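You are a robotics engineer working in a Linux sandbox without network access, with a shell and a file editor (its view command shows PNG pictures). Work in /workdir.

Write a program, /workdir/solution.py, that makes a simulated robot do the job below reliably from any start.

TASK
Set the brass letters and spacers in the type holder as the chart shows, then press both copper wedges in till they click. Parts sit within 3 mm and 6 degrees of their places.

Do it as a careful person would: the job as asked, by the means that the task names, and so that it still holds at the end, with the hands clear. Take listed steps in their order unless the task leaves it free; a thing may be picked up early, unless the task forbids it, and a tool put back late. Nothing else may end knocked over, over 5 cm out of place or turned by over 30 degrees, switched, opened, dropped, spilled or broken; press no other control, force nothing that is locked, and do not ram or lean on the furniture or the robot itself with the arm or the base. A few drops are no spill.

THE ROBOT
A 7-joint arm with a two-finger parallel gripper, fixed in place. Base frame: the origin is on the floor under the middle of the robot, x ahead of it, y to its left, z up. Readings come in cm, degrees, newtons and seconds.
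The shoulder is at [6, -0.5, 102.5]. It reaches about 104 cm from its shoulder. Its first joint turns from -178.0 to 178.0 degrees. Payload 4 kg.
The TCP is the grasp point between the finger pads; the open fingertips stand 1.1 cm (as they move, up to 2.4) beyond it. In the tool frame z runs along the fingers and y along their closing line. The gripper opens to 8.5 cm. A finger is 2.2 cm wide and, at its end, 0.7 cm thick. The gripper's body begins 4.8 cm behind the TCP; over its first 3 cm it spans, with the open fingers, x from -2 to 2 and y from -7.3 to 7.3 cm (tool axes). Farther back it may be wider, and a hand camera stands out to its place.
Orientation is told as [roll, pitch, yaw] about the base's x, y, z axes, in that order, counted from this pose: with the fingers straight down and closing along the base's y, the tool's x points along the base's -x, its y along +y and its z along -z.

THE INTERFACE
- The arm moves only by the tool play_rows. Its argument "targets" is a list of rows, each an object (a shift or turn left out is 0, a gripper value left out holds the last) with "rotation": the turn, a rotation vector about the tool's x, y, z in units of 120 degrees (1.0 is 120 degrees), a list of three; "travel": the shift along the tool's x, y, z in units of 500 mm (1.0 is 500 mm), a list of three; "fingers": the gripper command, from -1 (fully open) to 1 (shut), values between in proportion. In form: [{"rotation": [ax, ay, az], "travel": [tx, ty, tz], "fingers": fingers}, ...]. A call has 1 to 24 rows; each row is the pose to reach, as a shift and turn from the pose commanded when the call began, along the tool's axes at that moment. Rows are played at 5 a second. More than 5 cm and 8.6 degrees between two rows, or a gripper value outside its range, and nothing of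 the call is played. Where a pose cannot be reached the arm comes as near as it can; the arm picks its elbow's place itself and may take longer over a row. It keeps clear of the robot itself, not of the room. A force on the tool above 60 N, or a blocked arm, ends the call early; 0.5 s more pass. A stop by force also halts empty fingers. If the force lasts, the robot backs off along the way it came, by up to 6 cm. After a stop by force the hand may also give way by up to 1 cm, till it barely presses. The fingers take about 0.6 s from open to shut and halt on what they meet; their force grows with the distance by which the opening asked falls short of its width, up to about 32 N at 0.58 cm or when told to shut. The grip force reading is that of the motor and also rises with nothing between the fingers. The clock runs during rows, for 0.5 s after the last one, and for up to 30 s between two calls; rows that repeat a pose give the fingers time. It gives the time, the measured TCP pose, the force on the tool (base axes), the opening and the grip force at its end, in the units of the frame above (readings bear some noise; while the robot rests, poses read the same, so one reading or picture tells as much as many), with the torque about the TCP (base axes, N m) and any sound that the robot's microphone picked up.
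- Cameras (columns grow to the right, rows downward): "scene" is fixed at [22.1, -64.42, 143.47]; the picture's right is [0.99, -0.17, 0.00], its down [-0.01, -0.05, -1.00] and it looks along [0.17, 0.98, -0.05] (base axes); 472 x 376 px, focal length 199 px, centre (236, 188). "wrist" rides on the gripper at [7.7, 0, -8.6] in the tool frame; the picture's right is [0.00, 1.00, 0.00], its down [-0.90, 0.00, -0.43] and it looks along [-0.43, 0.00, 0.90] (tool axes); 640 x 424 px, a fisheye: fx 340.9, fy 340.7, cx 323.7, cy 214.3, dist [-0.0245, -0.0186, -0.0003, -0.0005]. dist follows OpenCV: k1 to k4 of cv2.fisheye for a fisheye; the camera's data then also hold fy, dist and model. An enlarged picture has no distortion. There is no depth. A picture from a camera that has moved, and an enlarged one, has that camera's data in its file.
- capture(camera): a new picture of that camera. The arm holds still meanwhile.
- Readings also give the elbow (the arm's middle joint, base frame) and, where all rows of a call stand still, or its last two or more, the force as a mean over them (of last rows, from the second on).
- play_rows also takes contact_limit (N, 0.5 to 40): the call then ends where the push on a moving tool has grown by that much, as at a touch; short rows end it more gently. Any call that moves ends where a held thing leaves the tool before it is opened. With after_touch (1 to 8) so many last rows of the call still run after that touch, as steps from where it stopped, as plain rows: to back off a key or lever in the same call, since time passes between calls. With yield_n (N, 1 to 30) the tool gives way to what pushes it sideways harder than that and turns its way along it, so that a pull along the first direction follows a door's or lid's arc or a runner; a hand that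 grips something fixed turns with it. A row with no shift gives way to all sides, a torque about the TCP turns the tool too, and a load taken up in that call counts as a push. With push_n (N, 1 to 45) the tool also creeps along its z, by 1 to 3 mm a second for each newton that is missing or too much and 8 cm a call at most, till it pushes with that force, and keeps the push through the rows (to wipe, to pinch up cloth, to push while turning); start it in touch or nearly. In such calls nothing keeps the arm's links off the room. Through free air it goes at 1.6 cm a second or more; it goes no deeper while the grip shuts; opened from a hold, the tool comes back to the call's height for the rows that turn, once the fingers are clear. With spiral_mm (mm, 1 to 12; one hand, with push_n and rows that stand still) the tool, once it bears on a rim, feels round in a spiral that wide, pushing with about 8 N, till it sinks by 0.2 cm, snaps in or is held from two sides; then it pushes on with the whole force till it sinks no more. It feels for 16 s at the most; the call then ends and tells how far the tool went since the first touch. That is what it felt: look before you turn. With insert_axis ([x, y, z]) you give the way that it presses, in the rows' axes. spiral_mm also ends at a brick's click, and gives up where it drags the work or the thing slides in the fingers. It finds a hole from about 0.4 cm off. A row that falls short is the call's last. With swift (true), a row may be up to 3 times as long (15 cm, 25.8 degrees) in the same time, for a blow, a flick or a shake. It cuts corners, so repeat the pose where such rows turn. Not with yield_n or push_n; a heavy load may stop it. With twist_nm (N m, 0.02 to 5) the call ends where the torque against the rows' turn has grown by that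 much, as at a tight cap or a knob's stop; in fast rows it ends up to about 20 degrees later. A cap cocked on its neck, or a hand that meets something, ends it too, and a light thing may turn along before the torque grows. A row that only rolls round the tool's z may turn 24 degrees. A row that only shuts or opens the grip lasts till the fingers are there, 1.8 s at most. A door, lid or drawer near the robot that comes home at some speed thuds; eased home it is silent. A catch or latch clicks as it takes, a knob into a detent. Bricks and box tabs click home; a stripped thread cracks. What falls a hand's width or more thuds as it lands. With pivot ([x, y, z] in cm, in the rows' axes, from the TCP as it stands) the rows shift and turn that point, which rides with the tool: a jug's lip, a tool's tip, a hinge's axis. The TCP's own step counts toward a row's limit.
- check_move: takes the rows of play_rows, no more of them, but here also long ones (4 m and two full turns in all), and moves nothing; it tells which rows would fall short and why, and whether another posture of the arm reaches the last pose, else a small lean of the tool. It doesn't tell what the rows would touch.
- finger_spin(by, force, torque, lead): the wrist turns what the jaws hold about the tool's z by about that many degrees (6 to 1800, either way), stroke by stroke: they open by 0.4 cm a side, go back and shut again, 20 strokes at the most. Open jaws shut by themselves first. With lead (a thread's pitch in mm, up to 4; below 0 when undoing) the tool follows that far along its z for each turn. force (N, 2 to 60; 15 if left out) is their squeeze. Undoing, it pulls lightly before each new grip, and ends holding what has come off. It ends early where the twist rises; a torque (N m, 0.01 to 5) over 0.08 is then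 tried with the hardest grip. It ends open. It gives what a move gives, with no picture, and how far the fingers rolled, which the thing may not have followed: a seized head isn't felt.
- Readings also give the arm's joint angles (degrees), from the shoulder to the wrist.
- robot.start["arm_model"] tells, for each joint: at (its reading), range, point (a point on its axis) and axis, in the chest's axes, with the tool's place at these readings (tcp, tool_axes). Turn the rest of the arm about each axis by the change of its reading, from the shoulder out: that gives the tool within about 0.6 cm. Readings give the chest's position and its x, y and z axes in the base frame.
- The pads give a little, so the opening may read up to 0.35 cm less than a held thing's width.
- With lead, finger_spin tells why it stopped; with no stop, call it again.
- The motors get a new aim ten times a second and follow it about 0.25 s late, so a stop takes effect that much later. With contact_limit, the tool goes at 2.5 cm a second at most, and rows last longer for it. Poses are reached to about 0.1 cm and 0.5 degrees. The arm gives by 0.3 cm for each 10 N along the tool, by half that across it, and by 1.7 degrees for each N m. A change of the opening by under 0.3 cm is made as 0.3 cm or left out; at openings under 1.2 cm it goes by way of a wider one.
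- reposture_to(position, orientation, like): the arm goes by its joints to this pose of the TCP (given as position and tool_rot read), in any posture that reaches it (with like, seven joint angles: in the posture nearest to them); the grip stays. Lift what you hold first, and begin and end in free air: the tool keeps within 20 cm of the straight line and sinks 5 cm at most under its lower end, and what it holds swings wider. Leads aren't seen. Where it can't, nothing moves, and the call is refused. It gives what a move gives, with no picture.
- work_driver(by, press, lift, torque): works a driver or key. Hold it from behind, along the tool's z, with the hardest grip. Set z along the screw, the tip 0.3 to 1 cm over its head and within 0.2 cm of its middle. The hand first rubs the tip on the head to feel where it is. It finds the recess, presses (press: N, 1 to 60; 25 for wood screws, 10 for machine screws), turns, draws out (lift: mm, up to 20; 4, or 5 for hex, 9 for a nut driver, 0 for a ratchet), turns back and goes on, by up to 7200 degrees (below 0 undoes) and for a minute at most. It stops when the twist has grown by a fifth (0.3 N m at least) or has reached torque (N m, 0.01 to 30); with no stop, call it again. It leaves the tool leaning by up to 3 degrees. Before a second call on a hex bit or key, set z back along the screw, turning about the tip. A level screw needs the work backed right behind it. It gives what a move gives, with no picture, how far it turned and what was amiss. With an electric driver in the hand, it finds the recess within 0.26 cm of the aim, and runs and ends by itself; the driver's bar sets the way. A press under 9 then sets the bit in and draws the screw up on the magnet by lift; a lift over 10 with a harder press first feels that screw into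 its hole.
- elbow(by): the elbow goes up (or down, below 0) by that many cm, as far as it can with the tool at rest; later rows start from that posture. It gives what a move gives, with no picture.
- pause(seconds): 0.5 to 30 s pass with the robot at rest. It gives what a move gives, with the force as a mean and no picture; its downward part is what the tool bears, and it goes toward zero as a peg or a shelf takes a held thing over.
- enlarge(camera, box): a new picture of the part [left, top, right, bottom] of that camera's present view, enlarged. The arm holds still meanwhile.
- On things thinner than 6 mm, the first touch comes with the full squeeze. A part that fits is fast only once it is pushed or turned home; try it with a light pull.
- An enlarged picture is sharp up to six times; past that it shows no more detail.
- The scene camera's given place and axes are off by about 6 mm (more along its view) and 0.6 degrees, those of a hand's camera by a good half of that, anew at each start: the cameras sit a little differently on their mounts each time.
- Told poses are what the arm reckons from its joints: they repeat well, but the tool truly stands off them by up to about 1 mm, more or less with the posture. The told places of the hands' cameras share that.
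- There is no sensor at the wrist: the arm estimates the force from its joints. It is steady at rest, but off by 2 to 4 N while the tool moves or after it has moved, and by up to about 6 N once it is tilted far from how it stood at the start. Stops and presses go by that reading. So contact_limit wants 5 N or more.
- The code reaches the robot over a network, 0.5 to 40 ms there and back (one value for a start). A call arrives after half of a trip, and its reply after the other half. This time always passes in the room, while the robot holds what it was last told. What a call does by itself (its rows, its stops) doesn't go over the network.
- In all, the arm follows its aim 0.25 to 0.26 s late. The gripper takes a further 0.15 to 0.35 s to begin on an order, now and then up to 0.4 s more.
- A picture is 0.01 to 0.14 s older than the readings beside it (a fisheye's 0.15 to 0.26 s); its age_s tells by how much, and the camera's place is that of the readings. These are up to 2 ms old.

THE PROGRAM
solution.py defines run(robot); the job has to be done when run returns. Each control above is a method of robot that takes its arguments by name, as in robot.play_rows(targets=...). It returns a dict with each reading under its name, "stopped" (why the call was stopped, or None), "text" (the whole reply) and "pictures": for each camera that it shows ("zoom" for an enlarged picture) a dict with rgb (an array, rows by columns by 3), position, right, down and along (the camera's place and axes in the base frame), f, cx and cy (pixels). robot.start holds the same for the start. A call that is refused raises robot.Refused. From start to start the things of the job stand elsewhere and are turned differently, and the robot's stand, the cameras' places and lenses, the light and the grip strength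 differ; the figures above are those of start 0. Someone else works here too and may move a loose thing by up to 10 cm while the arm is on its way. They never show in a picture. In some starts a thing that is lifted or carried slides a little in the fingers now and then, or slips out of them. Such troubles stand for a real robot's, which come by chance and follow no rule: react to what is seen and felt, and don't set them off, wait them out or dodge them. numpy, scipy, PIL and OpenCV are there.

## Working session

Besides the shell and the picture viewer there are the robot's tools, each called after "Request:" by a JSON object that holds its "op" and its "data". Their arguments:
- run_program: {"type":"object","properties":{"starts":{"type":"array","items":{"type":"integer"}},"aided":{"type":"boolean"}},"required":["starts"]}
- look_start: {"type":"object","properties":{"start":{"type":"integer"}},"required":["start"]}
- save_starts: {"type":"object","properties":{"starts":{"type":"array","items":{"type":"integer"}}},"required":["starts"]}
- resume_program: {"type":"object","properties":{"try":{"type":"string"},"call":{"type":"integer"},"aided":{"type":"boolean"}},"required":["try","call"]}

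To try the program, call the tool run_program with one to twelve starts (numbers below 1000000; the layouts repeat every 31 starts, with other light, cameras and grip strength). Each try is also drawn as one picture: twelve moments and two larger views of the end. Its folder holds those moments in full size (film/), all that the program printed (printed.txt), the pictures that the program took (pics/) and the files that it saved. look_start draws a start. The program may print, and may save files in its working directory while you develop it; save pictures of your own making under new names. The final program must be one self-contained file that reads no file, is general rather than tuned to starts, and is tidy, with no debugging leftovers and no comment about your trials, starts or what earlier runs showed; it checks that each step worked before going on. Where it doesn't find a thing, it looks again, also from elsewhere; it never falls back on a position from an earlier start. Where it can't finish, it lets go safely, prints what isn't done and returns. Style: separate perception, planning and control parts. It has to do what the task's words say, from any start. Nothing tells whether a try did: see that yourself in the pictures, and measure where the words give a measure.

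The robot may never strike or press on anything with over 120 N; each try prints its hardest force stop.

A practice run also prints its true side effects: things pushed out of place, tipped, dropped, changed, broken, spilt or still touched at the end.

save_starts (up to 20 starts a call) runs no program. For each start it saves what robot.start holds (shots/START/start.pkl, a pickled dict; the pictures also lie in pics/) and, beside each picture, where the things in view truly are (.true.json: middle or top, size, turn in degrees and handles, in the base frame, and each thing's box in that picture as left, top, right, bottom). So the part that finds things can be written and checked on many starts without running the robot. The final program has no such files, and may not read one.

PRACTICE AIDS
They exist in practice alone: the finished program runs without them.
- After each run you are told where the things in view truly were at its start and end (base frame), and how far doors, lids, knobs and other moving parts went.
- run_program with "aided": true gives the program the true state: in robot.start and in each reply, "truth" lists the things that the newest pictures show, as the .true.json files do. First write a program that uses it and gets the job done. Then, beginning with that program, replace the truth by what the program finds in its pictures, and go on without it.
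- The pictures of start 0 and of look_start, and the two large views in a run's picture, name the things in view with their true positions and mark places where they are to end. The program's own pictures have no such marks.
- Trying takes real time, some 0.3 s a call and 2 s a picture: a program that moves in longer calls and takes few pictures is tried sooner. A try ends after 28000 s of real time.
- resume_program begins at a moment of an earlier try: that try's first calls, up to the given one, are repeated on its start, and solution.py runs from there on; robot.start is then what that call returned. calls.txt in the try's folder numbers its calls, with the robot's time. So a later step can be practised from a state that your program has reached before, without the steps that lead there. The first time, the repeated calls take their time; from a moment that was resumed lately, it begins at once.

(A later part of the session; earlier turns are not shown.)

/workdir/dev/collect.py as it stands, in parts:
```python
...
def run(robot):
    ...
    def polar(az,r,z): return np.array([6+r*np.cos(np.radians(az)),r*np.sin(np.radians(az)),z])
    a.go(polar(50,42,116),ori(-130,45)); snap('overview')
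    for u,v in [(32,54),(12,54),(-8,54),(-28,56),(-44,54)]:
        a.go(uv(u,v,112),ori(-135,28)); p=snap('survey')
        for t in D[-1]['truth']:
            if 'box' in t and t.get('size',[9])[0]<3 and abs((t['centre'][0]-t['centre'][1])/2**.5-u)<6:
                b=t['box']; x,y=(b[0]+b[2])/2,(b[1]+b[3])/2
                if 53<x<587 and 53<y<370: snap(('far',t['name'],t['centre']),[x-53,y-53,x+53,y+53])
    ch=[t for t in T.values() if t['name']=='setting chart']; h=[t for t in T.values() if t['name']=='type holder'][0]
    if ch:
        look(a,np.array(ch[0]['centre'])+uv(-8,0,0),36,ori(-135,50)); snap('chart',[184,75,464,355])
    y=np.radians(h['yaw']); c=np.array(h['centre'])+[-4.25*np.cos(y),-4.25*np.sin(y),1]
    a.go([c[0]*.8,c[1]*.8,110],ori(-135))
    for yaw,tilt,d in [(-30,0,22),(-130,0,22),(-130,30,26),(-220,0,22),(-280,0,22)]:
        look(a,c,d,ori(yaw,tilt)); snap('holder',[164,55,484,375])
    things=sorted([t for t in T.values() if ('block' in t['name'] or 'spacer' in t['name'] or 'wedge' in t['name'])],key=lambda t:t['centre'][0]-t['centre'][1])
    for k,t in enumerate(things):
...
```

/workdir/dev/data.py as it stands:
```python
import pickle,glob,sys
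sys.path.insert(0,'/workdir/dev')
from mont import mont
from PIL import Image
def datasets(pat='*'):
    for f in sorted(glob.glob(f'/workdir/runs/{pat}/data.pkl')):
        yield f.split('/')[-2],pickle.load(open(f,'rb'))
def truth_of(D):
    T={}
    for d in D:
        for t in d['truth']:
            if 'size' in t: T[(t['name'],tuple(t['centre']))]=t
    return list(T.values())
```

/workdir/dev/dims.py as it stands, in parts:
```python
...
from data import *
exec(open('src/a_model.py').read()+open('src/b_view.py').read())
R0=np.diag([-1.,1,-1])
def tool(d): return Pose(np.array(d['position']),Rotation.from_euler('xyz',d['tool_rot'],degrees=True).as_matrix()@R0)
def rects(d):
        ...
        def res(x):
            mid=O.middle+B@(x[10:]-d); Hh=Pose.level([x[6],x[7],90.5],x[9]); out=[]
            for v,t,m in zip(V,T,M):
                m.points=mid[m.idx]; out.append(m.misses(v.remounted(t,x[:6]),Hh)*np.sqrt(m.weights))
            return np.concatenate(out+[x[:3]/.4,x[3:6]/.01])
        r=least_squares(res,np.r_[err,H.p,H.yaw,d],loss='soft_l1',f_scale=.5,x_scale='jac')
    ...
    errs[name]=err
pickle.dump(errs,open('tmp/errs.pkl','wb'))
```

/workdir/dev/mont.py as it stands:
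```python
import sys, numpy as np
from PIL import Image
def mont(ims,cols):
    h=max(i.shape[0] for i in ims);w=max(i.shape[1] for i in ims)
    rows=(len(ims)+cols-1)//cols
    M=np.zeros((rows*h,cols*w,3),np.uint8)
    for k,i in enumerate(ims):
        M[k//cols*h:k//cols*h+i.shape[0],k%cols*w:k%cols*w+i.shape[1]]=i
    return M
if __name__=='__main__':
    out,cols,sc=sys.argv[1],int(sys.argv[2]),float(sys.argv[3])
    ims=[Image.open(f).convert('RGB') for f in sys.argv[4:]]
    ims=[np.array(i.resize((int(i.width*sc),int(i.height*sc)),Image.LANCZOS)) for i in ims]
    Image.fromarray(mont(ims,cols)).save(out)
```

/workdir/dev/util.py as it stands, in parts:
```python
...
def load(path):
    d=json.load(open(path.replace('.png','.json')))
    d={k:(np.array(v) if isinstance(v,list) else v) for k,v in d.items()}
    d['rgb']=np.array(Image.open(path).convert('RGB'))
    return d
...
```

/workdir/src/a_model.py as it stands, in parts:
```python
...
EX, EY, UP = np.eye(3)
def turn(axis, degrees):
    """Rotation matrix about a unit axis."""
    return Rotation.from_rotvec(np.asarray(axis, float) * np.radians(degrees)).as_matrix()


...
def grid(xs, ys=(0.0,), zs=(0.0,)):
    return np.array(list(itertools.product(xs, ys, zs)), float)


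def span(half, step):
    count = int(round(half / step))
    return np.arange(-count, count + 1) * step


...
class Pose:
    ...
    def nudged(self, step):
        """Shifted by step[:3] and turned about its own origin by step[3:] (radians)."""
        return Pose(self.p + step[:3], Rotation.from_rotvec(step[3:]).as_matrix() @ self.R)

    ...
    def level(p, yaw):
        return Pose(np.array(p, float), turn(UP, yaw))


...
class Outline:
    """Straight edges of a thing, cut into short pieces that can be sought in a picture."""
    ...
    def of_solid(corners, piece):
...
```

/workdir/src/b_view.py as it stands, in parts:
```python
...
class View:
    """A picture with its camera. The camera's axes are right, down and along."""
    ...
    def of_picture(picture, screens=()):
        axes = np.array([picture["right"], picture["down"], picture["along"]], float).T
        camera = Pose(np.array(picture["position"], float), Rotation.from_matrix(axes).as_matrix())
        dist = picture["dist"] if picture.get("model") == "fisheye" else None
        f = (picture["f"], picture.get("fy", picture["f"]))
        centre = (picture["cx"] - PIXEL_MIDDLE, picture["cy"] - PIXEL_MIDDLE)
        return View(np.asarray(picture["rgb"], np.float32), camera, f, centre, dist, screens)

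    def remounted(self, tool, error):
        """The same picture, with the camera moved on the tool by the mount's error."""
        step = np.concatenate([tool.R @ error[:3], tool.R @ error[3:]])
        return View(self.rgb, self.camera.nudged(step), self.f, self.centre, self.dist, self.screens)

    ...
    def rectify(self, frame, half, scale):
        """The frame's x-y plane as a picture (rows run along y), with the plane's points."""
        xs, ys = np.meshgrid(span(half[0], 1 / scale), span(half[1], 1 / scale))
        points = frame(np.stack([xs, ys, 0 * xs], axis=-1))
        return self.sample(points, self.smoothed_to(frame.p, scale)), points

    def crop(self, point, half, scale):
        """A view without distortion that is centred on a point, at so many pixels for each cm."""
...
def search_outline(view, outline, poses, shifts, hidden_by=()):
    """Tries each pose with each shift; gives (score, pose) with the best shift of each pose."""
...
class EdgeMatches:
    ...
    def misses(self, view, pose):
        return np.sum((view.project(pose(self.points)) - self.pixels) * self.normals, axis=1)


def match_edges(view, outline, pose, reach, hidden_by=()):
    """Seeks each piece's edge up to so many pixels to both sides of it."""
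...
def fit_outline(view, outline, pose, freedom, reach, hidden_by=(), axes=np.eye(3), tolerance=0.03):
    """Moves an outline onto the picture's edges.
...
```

```bash
cd /workdir; sed -i 's|return np.concatenate(out+\[x\[:3\]/.4,x\[3:6\]/.01\])|return np.concatenate(out+[x[:3]/.4,x[3:6]/.01,np.repeat([(x[10]-13.99)/.003,(x[11]-8.39)/.003],30)])|; s/; print(.   .,log)//' dev/dims.py; sed -i '1a import numpy as np; np.set_printoptions(suppress=True)' dev/dims.py; python3 dev/dims.py
cat > dev/dims2.py <<'EOF'
import sys; sys.path.insert(0,'dev')
from data import *
exec(open('src/a_model.py').read()+open('src/b_view.py').read())
np.set_printoptions(suppress=True,linewidth=200)
R0=np.diag([-1.,1,-1])
def tool(d): return Pose(np.array(d['position']),Rotation.from_euler('xyz',d['tool_rot'],degrees=True).as_matrix()@R0)
errs=pickle.load(open('tmp/errs.pkl','rb'))
def solid(w,dd,h,c=0.08):
    return np.array([(sx*(w/2-i),sy*(dd/2-i),z) for sx in(-1,1) for sy in(-1,1) for i,z in((0,h),(0,c),(c,0))])
res={}; glyph={}
for name,D in datasets():
    T=truth_of(D)
    for t in T:
        if not(t['name'].startswith('letter') or t['name']=='spacer') or t['tilt']: continue
        ds=[d for d in D if isinstance(d['tag'],tuple) and d['tag'][2]==t['centre'] and d['tag'][0]=='near' and any(x.get('centre')==t['centre'] for x in d['truth'])]
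        if not ds: continue
        d=ds[0]; v=View.of_picture(d['pic']).remounted(tool(d),errs[name])
        dims=np.array([t['size'][0],1.8,2.0 if t['name']=='spacer' else 2.15]); P=Pose.level([*t['centre'][:2],t['foot_top_z'][0]],t['yaw'])
        O=Outline.of_solid(solid(*dims),0.3)
        P=search_outline(v.crop(P.p+UP,2.5,20),O,[P],grid(span(.3,.05),span(.3,.05)))[0][1]
        P,q=fit_outline(v,O,P,np.array([.3,.3,.01,.1,.1,3]),0.12)
        for it in range(3):
            O=Outline.of_solid(solid(*dims),0.3); m=match_edges(v,O,P,7); base=m.points.copy()
            def r(x):
                m.points=base*x[3:]/dims
                return np.r_[m.misses(v,P.nudged(np.array([x[0],x[1],0,0,0,x[2]])))*np.sqrt(m.weights),(x[5]-dims[2])/.2]
            s=least_squares(r,np.r_[0,0,0,dims],loss='cauchy',f_scale=1)
            P=P.nudged(np.array([s.x[0],s.x[1],0,0,0,s.x[2]])); dims=s.x[3:]
        res.setdefault(t['name'],[]).append(np.r_[dims,dims[0]/dims[1]*1.8,P.p[:2]-t['centre'][:2],q])
        if t['name']!='spacer':
            g,_=v.rectify(Pose(P([0,0,2.3]),P.R),(1.2,1.0),100); glyph.setdefault(t['name'],[]).append(g[::-1])
for k,v in sorted(res.items()): v=np.array(v); print(k,len(v),np.median(v,0).round(3),v[:,3].round(2),v[:,2].round(2))
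ims=[]
for k,v in sorted(glyph.items()):
    g=cv2.resize(np.mean([x/x.mean() for x in v],0)*90,None,fx=1.5,fy=1.5).clip(0,255).astype(np.uint8)
    for x in np.arange(-1,1.1,.25): cv2.line(g,(int(180.75+x*150),0),(int(180.75+x*150),300),(0,255,255) if abs(x%.5)<.01 else (0,110,160),1)
    for y in np.arange(-.75,1,.25): cv2.line(g,(0,int(150.75+y*150)),(360,int(150.75+y*150)),(0,255,255) if abs(y%.5)<.01 else (0,110,160),1)
    ims.append(g)
pickle.dump(glyph,open('tmp/glyph.pkl','wb'))
M=mont(ims,4)
name,D=next(datasets()); ch=[t for t in truth_of(D) if t['name']=='setting chart'][0]; d=[d for d in D if d['tag']=='chart'][0]
C=Pose.level([*ch['centre'][:2],88.5],ch['yaw']); C=Pose(C([0,-6.6,0.15]),C.R@turn(EX,40)); 
g,_=View.of_picture(d['pic']).remounted(tool(d),errs[name]).rectify(Pose(C([-4,8.6,0]),C.R),(18,10),40); g=g[::-1].astype(np.uint8).copy()
for x in range(-22,15): cv2.line(g,((x+22)*40,0),((x+22)*40,20 if x%5 else 50),(255,0,0),1)
for y in range(-1,19): cv2.line(g,(0,int((18.6-y)*40)),(20 if y%5 else 50,int((18.6-y)*40)),(255,0,0),1)
W=max(M.shape[1],g.shape[1]); pad=lambda a:np.pad(a,((0,0),(0,W-a.shape[1]),(0,0)))
Image.fromarray(np.vstack([pad(M),pad(g)])).save('tmp/m.png')
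EOF
python3 dev/dims2.py
```

```text
009_start33 err [-0.209 -0.262 -0.092] [-0.25 -0.46 -0.44] dims [13.99   8.39  11.439  1.893  4.307 11.434  0.001] rms 0.34
009_start34 err [-0.023 -0.111 -0.489] [ 0.29  0.06 -0.6 ] dims [13.99   8.39  11.4    1.863  4.304 11.392 -0.005] rms 0.29
009_start36 err [-0.595 -0.023 -0.339] [0.01 0.44 0.19] dims [13.99   8.39  11.439  1.891  4.309 11.431 -0.002] rms 0.29
009_start38 err [ 0.498  0.184 -0.766] [ 0.26 -0.2  -1.07] dims [13.99   8.39  11.43   1.881  4.3   11.418 -0.003] rms 0.28
letter a block 6 [ 1.934  1.799  2.183  1.939  0.032 -0.014  0.778] [1.95 1.94 1.93 1.94 1.95 1.93] [2.33 2.15 2.18 2.19 2.23 2.17]
letter d block 3 [ 1.474  1.769  2.277  1.5   -0.031 -0.048  0.82 ] [1.52 1.5  1.48] [2.28 2.28 2.25]
letter e block 2 [1.329 1.798 2.195 1.331 0.01  0.054 0.72 ] [1.33 1.33] [2.21 2.18]
letter h block 2 [1.599 1.805 2.191 1.595 0.065 0.075 0.783] [1.56 1.63] [2.19 2.19]
letter l block 1 [ 1.272  1.809  2.132  1.265 -0.024  0.004  0.703] [1.27] [2.13]
letter n block 2 [ 1.781  1.799  2.191  1.782 -0.049 -0.038  0.861] [1.79 1.77] [2.19 2.2 ]
letter o block 2 [ 1.726  1.804  2.155  1.722 -0.026  0.012  0.862] [1.71 1.73] [2.14 2.17]
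spacer 12 [ 1.393  1.799  2.004  1.4   -0.004  0.004  0.866] [1.41 1.39 1.41 1.41 1.4  1.4  1.38 1.38 1.41 1.4  1.38 1.39] [1.96 1.97 2.01 2.05 2.06 2.   2.03 1.99 2.   2.06 2.   1.99]Traceback (most recent call last):
  File "/workdir/dev/dims2.py", line 41, in <module>
    name,D=next(datasets()); ch=[t for t in truth_of(D) if t['name']=='setting chart'][0]; d=[d for d in D if d['tag']=='chart'][0]
                                                                                             ~~~~~~~~~~~~~~~~~~~~~~~~~~~~~~~~~~~^^^
IndexError: list index out of range
```

View /workdir/tmp/m.png

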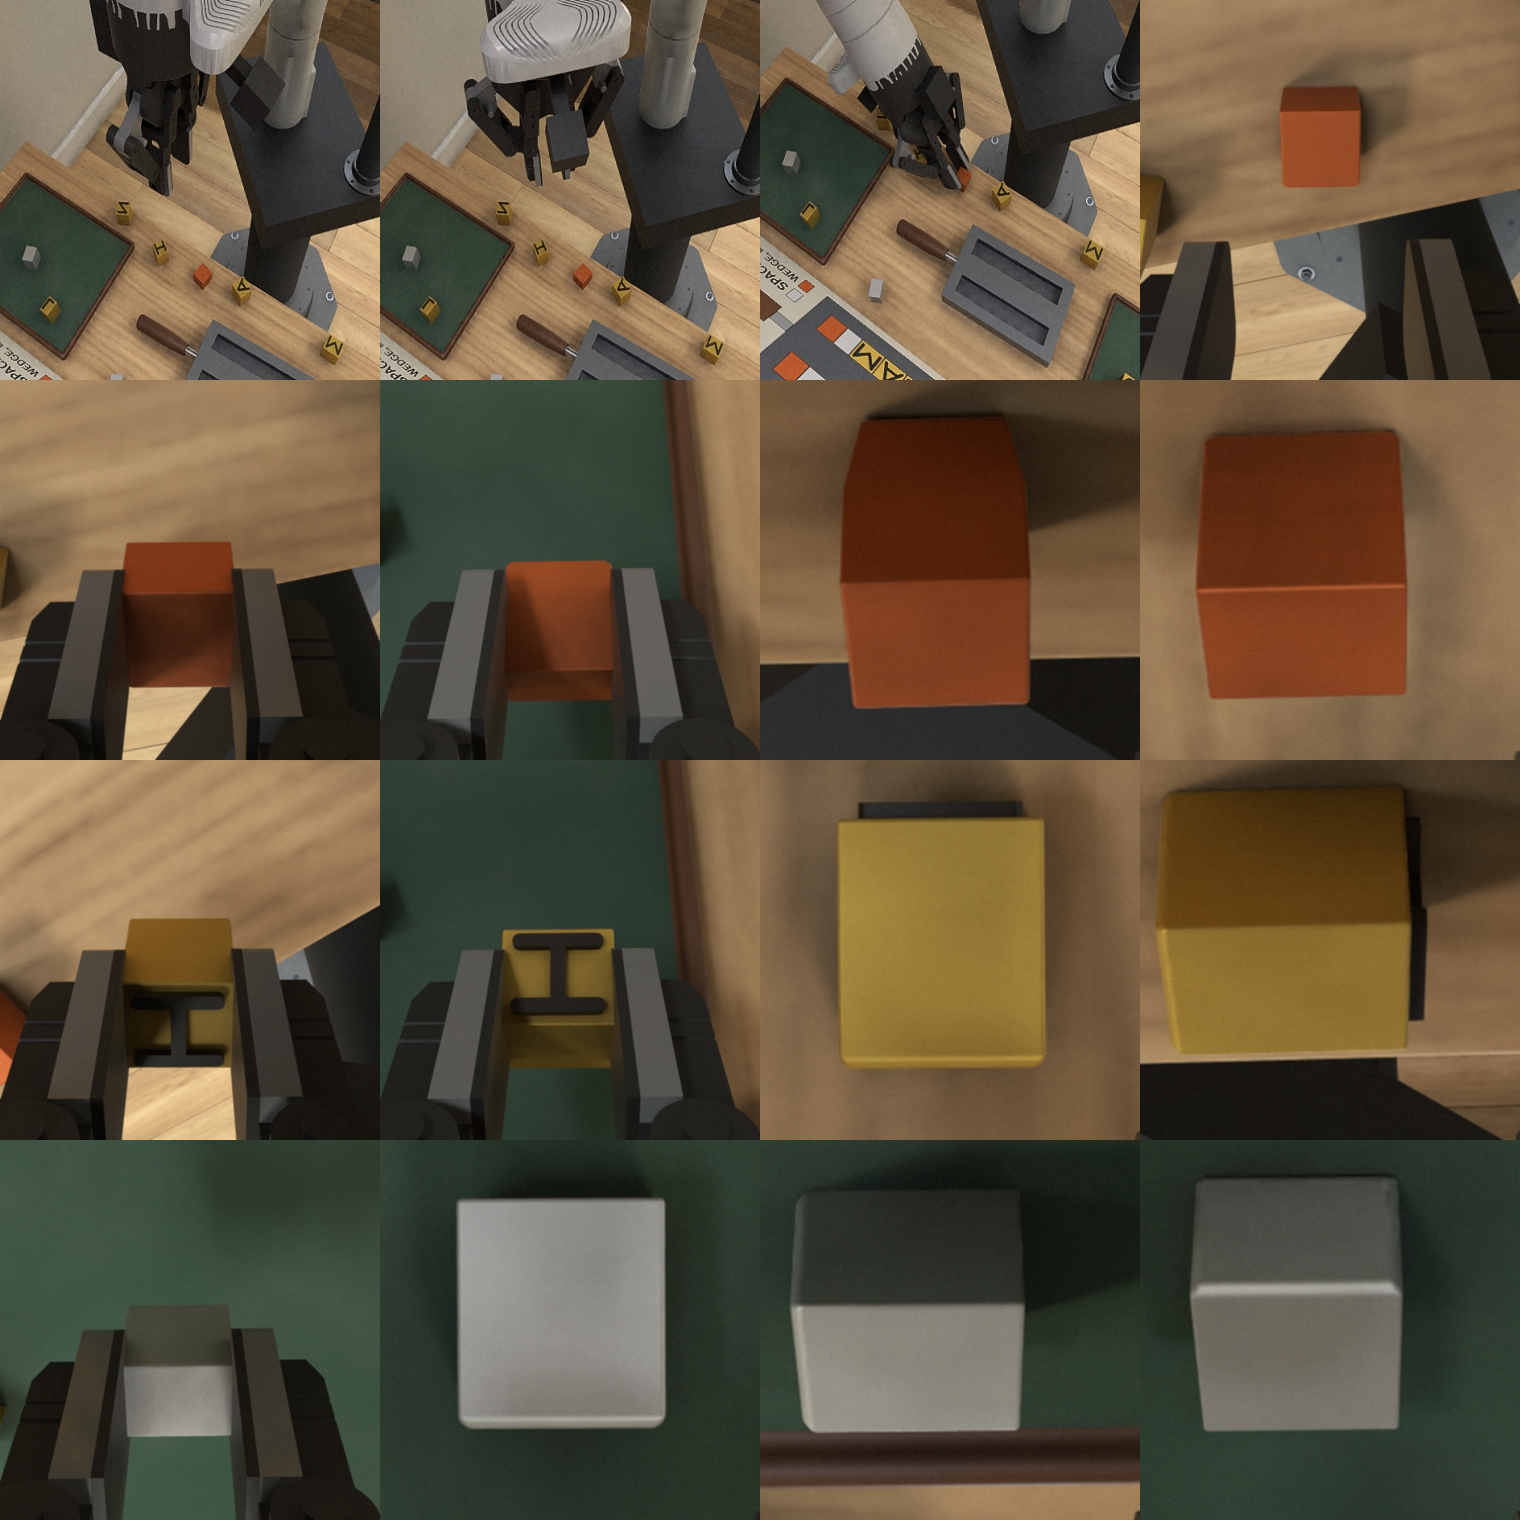

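Request:
{"op": "run_program", "data": {"starts": [31,32,35,37,39,40,41,42], "aided": true}}

```text
start 31: the program ran to its end; ended at 79 s after 70 calls; force stops 0; side effects: none; picture: runs/010_start31/film.png
truly, at the start (base frame, cm): type holder middle [38.4, 40.5, 89.5], turned -47.0 degrees; spacer middle [19.4, 56.6, 90.0], turned -5.0 degrees; letter d block middle [15.6, 69.0, 89.7], turned 50.0 degrees; letter n block middle [67.5, 16.6, 90.2], turned -125.0 degrees; letter a block middle [15.4, 49.8, 89.7], turned -113.0 degrees; letter h block middle [49.1, 30.9, 89.7], turned -87.0 degrees; spacer middle [52.8, 31.1, 89.2], turned 149.0 degrees; spacer middle [37.1, 31.6, 89.5], turned 46.0 degrees; letter e block middle [15.3, 74.4, 89.7], turned 70.0 degrees; letter d block middle [58.1, 7.6, 89.7], turned -136.0 degrees; letter a block middle [28.3, 37.9, 89.7], turned 74.0 degrees; letter m block middle [42.0, 23.9, 89.7], turned -44.0 degrees; spacer middle [66.2, 20.2, 90.0], turned -138.0 degrees; copper wedge middle [28.0, 71.5, 89.3], turned 5.0 degrees; copper wedge middle [73.8, 20.2, 89.3], turned -44.0 degrees; letter o block middle [26.5, 53.2, 90.2], turned 133.0 degrees
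truly, at the end (base frame, cm): type holder middle [38.4, 40.5, 89.5], turned -47.0 degrees; letter n block middle [67.5, 16.6, 90.2], turned -125.0 degrees; letter h block middle [49.1, 30.9, 89.7], turned -87.0 degrees; letter d block middle [58.1, 7.6, 89.7], turned -136.0 degrees; letter a block middle [28.3, 37.9, 89.7], turned 74.0 degrees; letter m block middle [42.0, 23.9, 89.7], turned -44.0 degrees; spacer middle [66.2, 20.2, 90.0], turned -138.0 degrees; copper wedge middle [73.8, 20.2, 89.3], turned -44.0 degrees; type tray middle [59.5, 19.9, 88.9], turned -45.0 degrees; letter l block middle [58.9, 27.2, 90.2], turned -49.0 degrees; belt end blank middle [78.3, 40.2, 88.7], turned -42.0 degrees; setting chart middle [59.7, 42.7, 94.1], turned -45.0 degrees; burnisher switch middle [85.0, 46.1, 95.6], turned to -0.0 degrees (shut 0.0, open 50.0); burnishing wheel middle [77.3, 62.7, 100.0], turned to 0.0 degrees (shut 0.0, open 360.0)
truly, parts that move: burnisher switch turns from 0 (shut) to 50 (open) degrees: -0 at the start, -0 to -0 on the way, -0 at the end; burnishing wheel turns from 0 (shut) to 360 (open) degrees: 0 at the start, 0 to 0 on the way, 0 at the end

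start 32: the program ran to its end; ended at 84 s after 73 calls; force stops 0; side effects: none; picture: runs/010_start32/film.png
truly, at the start (base frame, cm): type holder middle [32.7, 45.5, 89.5], turned -42.0 degrees; spacer middle [12.1, 59.6, 90.0], turned -128.0 degrees; letter d block middle [27.3, 72.8, 89.7], turned 70.0 degrees; letter n block middle [40.6, 24.3, 89.7], turned 71.0 degrees; letter a block middle [5.9, 76.7, 89.7], turned -168.0 degrees; letter h block middle [36.6, 30.7, 89.7], turned -169.0 degrees; spacer middle [67.1, 30.2, 89.5], turned 23.0 degrees; spacer middle [53.7, 27.3, 90.0], turned 156.0 degrees; letter e block middle [5.8, 58.0, 89.7], turned -178.0 degrees; letter d block middle [60.3, 27.2, 90.2], turned -69.0 degrees; letter a block middle [27.2, 38.1, 89.7], turned -71.0 degrees; letter m block middle [18.1, 47.3, 89.7], turned -46.0 degrees; spacer middle [45.0, 44.2, 89.5], turned -21.0 degrees; copper wedge middle [-0.3, 69.4, 89.3], turned 38.0 degrees; copper wedge middle [31.7, 34.8, 89.3], turned -148.0 degrees; letter o block middle [19.4, 60.3, 90.2], turned 133.0 degrees
truly, at the end (base frame, cm): type holder middle [32.7, 45.5, 89.5], turned -42.0 degrees; spacer middle [12.1, 59.6, 90.0], turned -128.0 degrees; letter d block middle [27.3, 72.8, 89.7], turned 70.0 degrees; letter n block middle [40.6, 24.3, 89.7], turned 71.0 degrees; letter a block middle [5.9, 76.7, 89.7], turned -168.0 degrees; letter h block middle [36.6, 30.7, 89.7], turned -169.0 degrees; spacer middle [67.1, 30.2, 89.5], turned 23.0 degrees; spacer middle [53.7, 27.3, 90.0], turned 156.0 degrees; letter e block middle [5.8, 58.0, 89.7], turned -178.0 degrees; letter d block middle [60.3, 27.2, 90.2], turned -69.0 degrees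; letter a block middle [27.2, 38.1, 89.7], turned -71.0 degrees; letter m block middle [18.1, 47.3, 89.7], turned -46.0 degrees; spacer middle [45.0, 44.2, 89.5], turned -21.0 degrees; copper wedge middle [-0.3, 69.4, 89.3], turned 38.0 degrees; copper wedge middle [31.7, 34.8, 89.3], turned -148.0 degrees; type tray middle [52.5, 27.0, 88.9], turned -45.0 degrees

start 35: the program ran to its end; ended at 86 s after 74 calls; force stops 0; side effects: none; picture: runs/010_start35/film.png
truly, at the start (base frame, cm): type holder middle [28.7, 37.5, 89.5], turned -29.0 degrees; spacer middle [-1.4, 66.3, 89.5], turned -143.0 degrees; letter d block middle [2.9, 60.9, 90.2], turned 49.0 degrees; letter n block middle [59.1, 16.0, 89.7], turned 146.0 degrees; letter a block middle [17.2, 63.9, 89.7], turned -118.0 degrees; letter h block middle [28.6, 23.7, 89.7], turned 163.0 degrees; spacer middle [41.9, 24.3, 90.0], turned 163.0 degrees; spacer middle [46.4, 11.2, 90.0], turned -112.0 degrees; letter e block middle [0.9, 69.7, 89.7], turned 49.0 degrees; letter d block middle [24.3, 28.0, 89.7], turned 65.0 degrees; letter a block middle [12.3, 60.4, 90.2], turned 123.0 degrees; letter m block middle [13.3, 66.9, 89.7], turned -114.0 degrees; spacer middle [60.6, 25.0, 89.5], turned 8.0 degrees; copper wedge middle [18.0, 32.7, 89.3], turned 58.0 degrees; copper wedge middle [46.2, 17.3, 89.8], turned 146.0 degrees; type tray middle [45.4, 20.0, 88.9], turned -45.0 degrees
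truly, at the end (base frame, cm): type holder middle [28.7, 37.5, 89.5], turned -29.0 degrees; spacer middle [-1.4, 66.3, 89.5], turned -143.0 degrees; letter d block middle [2.9, 60.9, 90.2], turned 49.0 degrees; letter n block middle [59.1, 16.0, 89.7], turned 146.0 degrees; letter a block middle [17.2, 63.9, 89.7], turned -118.0 degrees; letter h block middle [28.6, 23.7, 89.7], turned 163.0 degrees; spacer middle [41.9, 24.3, 90.0], turned 163.0 degrees; spacer middle [46.4, 11.2, 90.0], turned -112.0 degrees; letter e block middle [0.9, 69.7, 89.7], turned 49.0 degrees; letter d block middle [24.3, 28.0, 89.7], turned 65.0 degrees; letter a block middle [12.3, 60.4, 90.2], turned 123.0 degrees; letter m block middle [13.3, 66.9, 89.7], turned -114.0 degrees; spacer middle [60.6, 25.0, 89.5], turned 8.0 degrees; copper wedge middle [18.0, 32.7, 89.3], turned 58.0 degrees; copper wedge middle [46.2, 17.3, 89.8], turned 146.0 degrees; belt end blank middle [64.2, 40.2, 88.7], turned -42.0 degrees
truly, parts that move: burnisher switch turns from 0 (shut) to 50 (open) degrees: -0 at the start, -0 to -0 on the way, -0 at the end; gauge lift key slides from 0 (shut) to 16 (open) mm: -0 at the start, -0 to -0 on the way, -0 at the end

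start 37: the program ran to its end; ended at 90 s after 78 calls; force stops 0; side effects: none; picture: runs/010_start37/film.png
truly, at the start (base frame, cm): type holder middle [37.3, 34.1, 89.5], turned -45.0 degrees; spacer middle [21.9, 36.9, 89.5], turned -44.0 degrees; letter d block middle [7.1, 50.3, 89.7], turned 120.0 degrees; letter n block middle [51.3, 27.5, 89.7], turned 148.0 degrees; letter a block middle [27.9, 64.5, 89.7], turned -96.0 degrees; letter h block middle [53.2, 10.7, 90.2], turned -152.0 degrees; spacer middle [57.8, 8.0, 90.0], turned -66.0 degrees; letter e block middle [33.9, 54.1, 89.7], turned 38.0 degrees; letter d block middle [32.1, 29.1, 89.7], turned 137.0 degrees; letter a block middle [34.5, 25.9, 89.7], turned 86.0 degrees; letter m block middle [34.6, 59.7, 89.7], turned -46.0 degrees; spacer middle [29.0, 30.9, 89.5], turned 96.0 degrees; copper wedge middle [25.8, 42.2, 89.3], turned -156.0 degrees; copper wedge middle [58.5, 1.5, 89.3], turned 6.0 degrees; type tray middle [56.0, 16.4, 88.9], turned -45.0 degrees; letter l block middle [55.4, 23.7, 90.2], turned -49.0 degrees
truly, at the end (base frame, cm): type holder middle [37.3, 34.1, 89.5], turned -45.0 degrees; spacer middle [21.9, 36.9, 89.5], turned -44.0 degrees; letter d block middle [7.1, 50.3, 89.7], turned 120.0 degrees; letter n block middle [51.3, 27.5, 89.7], turned 148.0 degrees; letter a block middle [27.9, 64.5, 89.7], turned -96.0 degrees; letter h block middle [53.2, 10.7, 90.2], turned -152.0 degrees; spacer middle [57.8, 8.0, 90.0], turned -66.0 degrees; spacer middle [58.2, 21.2, 90.0], turned -76.0 degrees; letter e block middle [33.9, 54.1, 89.7], turned 38.0 degrees; letter d block middle [32.1, 29.1, 89.7], turned 137.0 degrees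; letter a block middle [34.5, 25.9, 89.7], turned 86.0 degrees; letter m block middle [34.6, 59.7, 89.7], turned -46.0 degrees; spacer middle [29.0, 30.9, 89.5], turned 96.0 degrees; copper wedge middle [25.8, 42.2, 89.3], turned -156.0 degrees; copper wedge middle [58.5, 1.5, 89.3], turned 6.0 degrees; type tray middle [56.0, 16.4, 88.9], turned -45.0 degrees
truly, parts that move: gauge lift key slides from 0 (shut) to 16 (open) mm: -0 at the start, -0 to -0 on the way, -0 at the end; lever punch ram slides from 0 (shut) to 36 (open) mm: -0 at the start, -0 to -0 on the way, -0 at the end; top drawer slides from 0 (shut) to 475 (open) mm: 0 at the start, 0 to 0 on the way, 0 at the end; gauge foot slides from 0 (shut) to 16 (open) mm: -0 at the start, -0 to -0 on the way, -0 at the end

start 39: the program ran to its end; ended at 85 s after 77 calls; force stops 0; side effects: none; picture: runs/010_start39/film.png
truly, at the start (base frame, cm): type holder middle [36.3, 33.1, 89.5], turned -46.0 degrees; spacer middle [19.5, 69.5, 89.5], turned -149.0 degrees; letter d block middle [8.6, 65.5, 89.7], turned -136.0 degrees; letter n block middle [50.8, 6.4, 89.7], turned 2.0 degrees; letter a block middle [29.6, 59.6, 89.7], turned -126.0 degrees; letter h block middle [65.1, 7.8, 89.7], turned 99.0 degrees; spacer middle [57.6, 16.8, 90.0], turned 21.0 degrees; spacer middle [58.7, 21.1, 90.0], turned 48.0 degrees; letter e block middle [38.3, 54.3, 89.7], turned 123.0 degrees; letter d block middle [73.8, 17.9, 89.7], turned -88.0 degrees; letter a block middle [19.6, 54.5, 90.2], turned -153.0 degrees; letter m block middle [15.8, 51.9, 90.2], turned -35.0 degrees; spacer middle [38.0, 20.8, 89.5], turned -41.0 degrees; copper wedge middle [34.4, 47.2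, 89.3], turned 61.0 degrees; copper wedge middle [50.8, 21.4, 89.8], turned -116.0 degrees; type tray middle [56.0, 16.4, 88.9], turned -45.0 degrees
truly, at the end (base frame, cm): type holder middle [36.3, 33.1, 89.5], turned -46.0 degrees; spacer middle [19.5, 69.5, 89.5], turned -149.0 degrees; letter d block middle [8.6, 65.5, 89.7], turned -136.0 degrees; letter n block middle [50.8, 6.4, 89.7], turned 2.0 degrees; letter a block middle [29.6, 59.6, 89.7], turned -126.0 degrees; letter h block middle [65.1, 7.8, 89.7], turned 99.0 degrees; spacer middle [57.6, 16.8, 90.0], turned 21.0 degrees; spacer middle [58.7, 21.1, 90.0], turned 48.0 degrees; letter e block middle [38.3, 54.3, 89.7], turned 123.0 degrees; letter d block middle [73.8, 17.9, 89.7], turned -88.0 degrees; letter a block middle [19.6, 54.5, 90.2], turned -153.0 degrees; letter m block middle [15.8, 51.9, 90.2], turned -35.0 degrees; spacer middle [38.0, 20.8, 89.5], turned -41.0 degrees; copper wedge middle [34.4, 47.2, 89.3], turned 61.0 degrees; copper wedge middle [50.8, 21.4, 89.8], turned -116.0 degrees; type tray middle [56.0, 16.4, 88.9], turned -45.0 degrees

start 40: the program ran to its end; ended at 84 s after 73 calls; force stops 0; side effects: none; picture: runs/010_start40/film.png
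truly, at the start (base frame, cm): type holder middle [39.4, 32.2, 89.5], turned -46.0 degrees; spacer middle [21.5, 49.9, 90.0], turned 54.0 degrees; letter d block middle [15.1, 64.5, 89.7], turned 44.0 degrees; letter n block middle [72.8, 15.2, 89.7], turned -152.0 degrees; letter a block middle [33.3, 60.4, 89.7], turned 117.0 degrees; letter h block middle [70.7, 5.9, 89.7], turned 160.0 degrees; spacer middle [52.7, 23.7, 89.5], turned -31.0 degrees; spacer middle [67.5, 13.0, 90.0], turned 70.0 degrees; letter e block middle [32.2, 54.1, 89.7], turned 34.0 degrees; letter d block middle [61.5, 4.3, 90.2], turned -68.0 degrees; letter a block middle [14.0, 58.4, 89.7], turned -99.0 degrees; letter m block middle [38.6, 50.9, 89.7], turned -99.0 degrees; spacer middle [32.1, 28.5, 89.5], turned 19.0 degrees; copper wedge middle [21.7, 35.1, 89.3], turned -68.0 degrees; copper wedge middle [46.0, 36.3, 89.3], turned -165.0 degrees; letter o block middle [26.5, 46.2, 90.2], turned 133.0 degrees
truly, at the end (base frame, cm): type holder middle [39.4, 32.2, 89.5], turned -46.0 degrees; letter n block middle [72.8, 15.2, 89.7], turned -152.0 degrees; letter h block middle [70.7, 5.9, 89.7], turned 160.0 degrees; spacer middle [52.7, 23.7, 89.5], turned -31.0 degrees; spacer middle [67.5, 13.0, 90.0], turned 70.0 degrees; letter d block middle [61.5, 4.3, 90.2], turned -68.0 degrees; type tray middle [59.5, 12.9, 88.9], turned -45.0 degrees; letter l block middle [58.9, 20.2, 90.2], turned -49.0 degrees; belt end blank middle [78.3, 33.1, 88.7], turned -42.0 degrees; setting chart middle [59.7, 35.7, 94.1], turned -45.0 degrees; burnisher switch middle [85.0, 39.1, 95.6], turned to -0.0 degrees (shut 0.0, open 50.0)
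truly, parts that move: gauge lift key slides from 0 (shut) to 16 (open) mm: -0 at the start, -0 to -0 on the way, -0 at the end; gauge foot slides from 0 (shut) to 16 (open) mm: -0 at the start, -0 to -0 on the way, -0 at the end; lever punch ram slides from 0 (shut) to 36 (open) mm: -0 at the start, -0 to -0 on the way, -0 at the end; top drawer slides from 0 (shut) to 475 (open) mm: 0 at the start, 0 to 0 on the way, 0 at the end; burnisher switch turns from 0 (shut) to 50 (open) degrees: -0 at the start, -0 to -0 on the way, -0 at the end

start 41: the program ran to its end; ended at 83 s after 73 calls; force stops 0; side effects: none; picture: runs/010_start41/film.png
truly, at the start (base frame, cm): type holder middle [36.3, 44.6, 89.5], turned -44.0 degrees; spacer middle [13.4, 64.2, 90.0], turned 172.0 degrees; letter n block middle [47.2, 26.9, 90.2], turned 137.0 degrees; letter a block middle [-2.4, 67.6, 89.7], turned 157.0 degrees; letter h block middle [50.9, 12.7, 89.7], turned 139.0 degrees; spacer middle [34.4, 34.0, 89.5], turned 129.0 degrees; spacer middle [58.3, 21.2, 90.0], turned 73.0 degrees; letter e block middle [4.1, 78.4, 89.7], turned -4.0 degrees; letter d block middle [19.8, 47.4, 89.7], turned -15.0 degrees; letter a block middle [20.8, 80.5, 89.7], turned 63.0 degrees; letter m block middle [34.4, 65.8, 89.7], turned 173.0 degrees; spacer middle [70.5, 27.7, 89.5], turned 45.0 degrees; copper wedge middle [24.5, 54.4, 89.3], turned -173.0 degrees; copper wedge middle [67.7, 31.2, 89.3], turned -73.0 degrees; letter o block middle [19.4, 60.3, 90.2], turned 133.0 degrees; type tray middle [15.3, 64.1, 88.9], turned -45.0 degrees
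truly, at the end (base frame, cm): type holder middle [36.3, 44.6, 89.5], turned -44.0 degrees; letter n block middle [47.2, 26.9, 90.2], turned 137.0 degrees; letter a block middle [-2.4, 67.6, 89.7], turned 157.0 degrees; letter h block middle [50.9, 12.7, 89.7], turned 139.0 degrees; spacer middle [34.4, 34.0, 89.5], turned 129.0 degrees; spacer middle [58.3, 21.2, 90.0], turned 73.0 degrees; letter e block middle [4.1, 78.4, 89.7], turned -4.0 degrees; letter a block middle [20.8, 80.5, 89.7], turned 63.0 degrees; letter m block middle [34.4, 65.8, 89.7], turned 173.0 degrees; spacer middle [70.5, 27.7, 89.5], turned 45.0 degrees; copper wedge middle [24.5, 54.4, 89.3], turned -173.0 degrees; copper wedge middle [67.7, 31.2, 89.3], turned -73.0 degrees; type tray middle [52.5, 27.0, 88.9], turned -45.0 degrees; letter l block middle [51.8, 34.3, 90.2], turned -49.0 degrees; setting chart middle [52.6, 49.8, 94.1], turned -45.0 degrees; belt end blank middle [71.3, 47.3, 88.7], turned -42.0 degrees
  ! ["out of reach, approached as far as the arm can: row 2 (row 2: the arm would meet the robot's body; short by 0.9 cm and 4.0 degrees)"]

start 42: the program ran to its end; ended at 85 s after 74 calls; force stops 0; side effects: none; picture: runs/010_start42/film.png
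truly, at the start (base frame, cm): type holder middle [30.7, 49.4, 89.5], turned -40.0 degrees; spacer middle [11.8, 67.0, 90.0], turned -171.0 degrees; letter d block middle [-3.3, 76.5, 89.7], turned -40.0 degrees; letter n block middle [43.3, 41.5, 89.7], turned 34.0 degrees; letter a block middle [13.6, 60.7, 90.2], turned -160.0 degrees; letter h block middle [29.4, 37.2, 89.7], turned 8.0 degrees; spacer middle [18.7, 46.2, 89.5], turned 90.0 degrees; spacer middle [55.0, 28.2, 90.0], turned -125.0 degrees; letter d block middle [51.7, 31.0, 90.2], turned 45.0 degrees; letter a block middle [16.1, 51.8, 89.7], turned -17.0 degrees; letter m block middle [23.0, 74.4, 89.7], turned -164.0 degrees; copper wedge middle [4.4, 69.5, 89.8], turned -98.0 degrees; copper wedge middle [41.8, 30.3, 89.8], turned 114.0 degrees; type tray middle [48.9, 30.6, 88.9], turned -45.0 degrees; letter l block middle [48.3, 37.8, 90.2], turned -49.0 degrees
truly, at the end (base frame, cm): type holder middle [30.7, 49.4, 89.5], turned -40.0 degrees; letter d block middle [-3.3, 76.5, 89.7], turned -40.0 degrees; letter n block middle [43.3, 41.5, 89.7], turned 34.0 degrees; letter a block middle [13.6, 60.7, 90.2], turned -160.0 degrees; letter h block middle [29.4, 37.2, 89.7], turned 8.0 degrees; spacer middle [18.7, 46.2, 89.5], turned 90.0 degrees; spacer middle [55.0, 28.2, 90.0], turned -125.0 degrees; letter d block middle [51.7, 31.0, 90.2], turned 45.0 degrees; letter a block middle [16.1, 51.8, 89.7], turned -17.0 degrees; letter m block middle [23.0, 74.4, 89.7], turned -164.0 degrees; spacer middle [64.1, 31.2, 89.5], turned -64.0 degrees; copper wedge middle [4.4, 69.5, 89.8], turned -98.0 degrees; copper wedge middle [41.8, 30.3, 89.8], turned 114.0 degrees; type tray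 middle [48.9, 30.6, 88.9], turned -45.0 degrees; letter l block middle [48.3, 37.8, 90.2], turned -49.0 degrees; setting chart middle [49.1, 53.3, 94.1], turned -45.0 degrees
```

```bash
cd /workdir; python3 dev/dims.py; sed -i "s/name,D=next(datasets());/name,D=[x for x in datasets() if any(d['tag']=='chart' for d in x[1])][0];/" dev/dims2.py; python3 dev/dims2.py | cut -c1-150
```

```text
009_start33 err [-0.209 -0.262 -0.092] [-0.25 -0.46 -0.44] dims [13.99   8.39  11.439  1.893  4.307 11.434  0.001] rms 0.34
009_start34 err [-0.023 -0.111 -0.489] [ 0.29  0.06 -0.6 ] dims [13.99   8.39  11.4    1.863  4.304 11.392 -0.005] rms 0.29
009_start36 err [-0.595 -0.023 -0.339] [0.01 0.44 0.19] dims [13.99   8.39  11.439  1.891  4.309 11.431 -0.002] rms 0.29
009_start38 err [ 0.498  0.184 -0.766] [ 0.26 -0.2  -1.07] dims [13.99   8.39  11.43   1.881  4.3   11.418 -0.003] rms 0.28
010_start31 err [-0.002 -0.135 -0.418] [ 0.31  0.48 -1.06] dims [13.99   8.39  11.425  1.881  4.304 11.412  0.002] rms 0.29
010_start32 err [-0.081 -0.278 -0.654] [-0.07  0.5  -0.01] dims [13.99   8.39  11.454  1.896  4.309 11.446 -0.003] rms 0.27
010_start35 err [-0.001 -0.348 -1.163] [0.15 0.84 0.22] dims [13.99   8.39  11.421  1.875  4.296 11.394 -0.005] rms 0.54
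010_start37 err [ 0.018 -0.115  0.555] [-0.23 -0.99  0.02] dims [13.99   8.39  11.441  1.891  4.308 11.437  0.007] rms 0.67
010_start39 err [ 0.05  -0.155 -0.86 ] [ 0.07  0.14 -0.53] dims [13.99   8.39  11.422  1.873  4.303 11.415 -0.005] rms 0.28
010_start40 err [-0.178  0.003  0.086] [-0.26 -0.7  -0.25] dims [13.99   8.39  11.413  1.869  4.303 11.407  0.001] rms 0.34
010_start41 err [-0.145 -0.468  0.94 ] [ 0.2   0.34 -0.46] dims [13.99   8.39  11.46   1.9    4.308 11.452 -0.   ] rms 0.31
010_start42 err [-0.16  -0.021 -0.117] [-0.18  0.5   0.41] dims [13.99   8.39  11.447  1.894  4.311 11.427 -0.005] rms 0.37
letter a block 13 [ 1.934  1.798  2.197  1.94   0.015 -0.025  0.774] [1.95 1.94 1.93 1.94 1.95 1.93 1.93 1.93 1.96 1.92 1.95 1.96 1.97] [2.33 2.15 2.1
letter d block 14 [ 1.478  1.784  2.23   1.497 -0.031 -0.038  0.829] [1.52 1.5  1.48 1.5  1.52 1.48 1.48 1.51 1.51 1.49 1.49 1.49 1.51 1.49] [2.28 2.2
letter e block 10 [ 1.332  1.793  2.195  1.346 -0.    -0.031  0.706] [1.33 1.33 1.33 1.35 1.34 1.34 1.35 1.35 1.35 1.35] [2.21 2.18 2.18 2.26 2.16 2.1
letter h block 5 [1.629 1.793 2.192 1.635 0.028 0.012 0.818] [1.56 1.63 1.56 1.68 1.66] [2.19 2.19 2.19 2.23 2.19]
letter l block 4 [ 1.268  1.799  2.196  1.266 -0.014 -0.03   0.749] [1.27 1.27 1.27 1.26] [2.13 2.19 2.24 2.2 ]
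letter m block 4 [ 2.1    1.778  2.189  2.118  0.009 -0.081  0.866] [2.14 2.12 2.11 2.12] [2.2  2.19 2.19 2.18]
letter n block 7 [ 1.791  1.801  2.186  1.793 -0.02  -0.034  0.859] [1.79 1.77 1.81 1.81 1.78 1.8  1.71] [2.19 2.2  2.14 2.13 2.21 2.17 2.26]
letter o block 5 [ 1.734  1.799  2.168  1.73  -0.01  -0.001  0.819] [1.71 1.73 1.74 1.73 1.74] [2.14 2.17 2.23 2.14 2.2 ]
spacer 25 [ 1.399  1.805  2.004  1.399 -0.009 -0.02   0.881] [1.41 1.39 1.41 1.41 1.4  1.4  1.38 1.38 1.41 1.4  1.38 1.39 1.41 1.37 1.4  1.4  1.41 1.4
```

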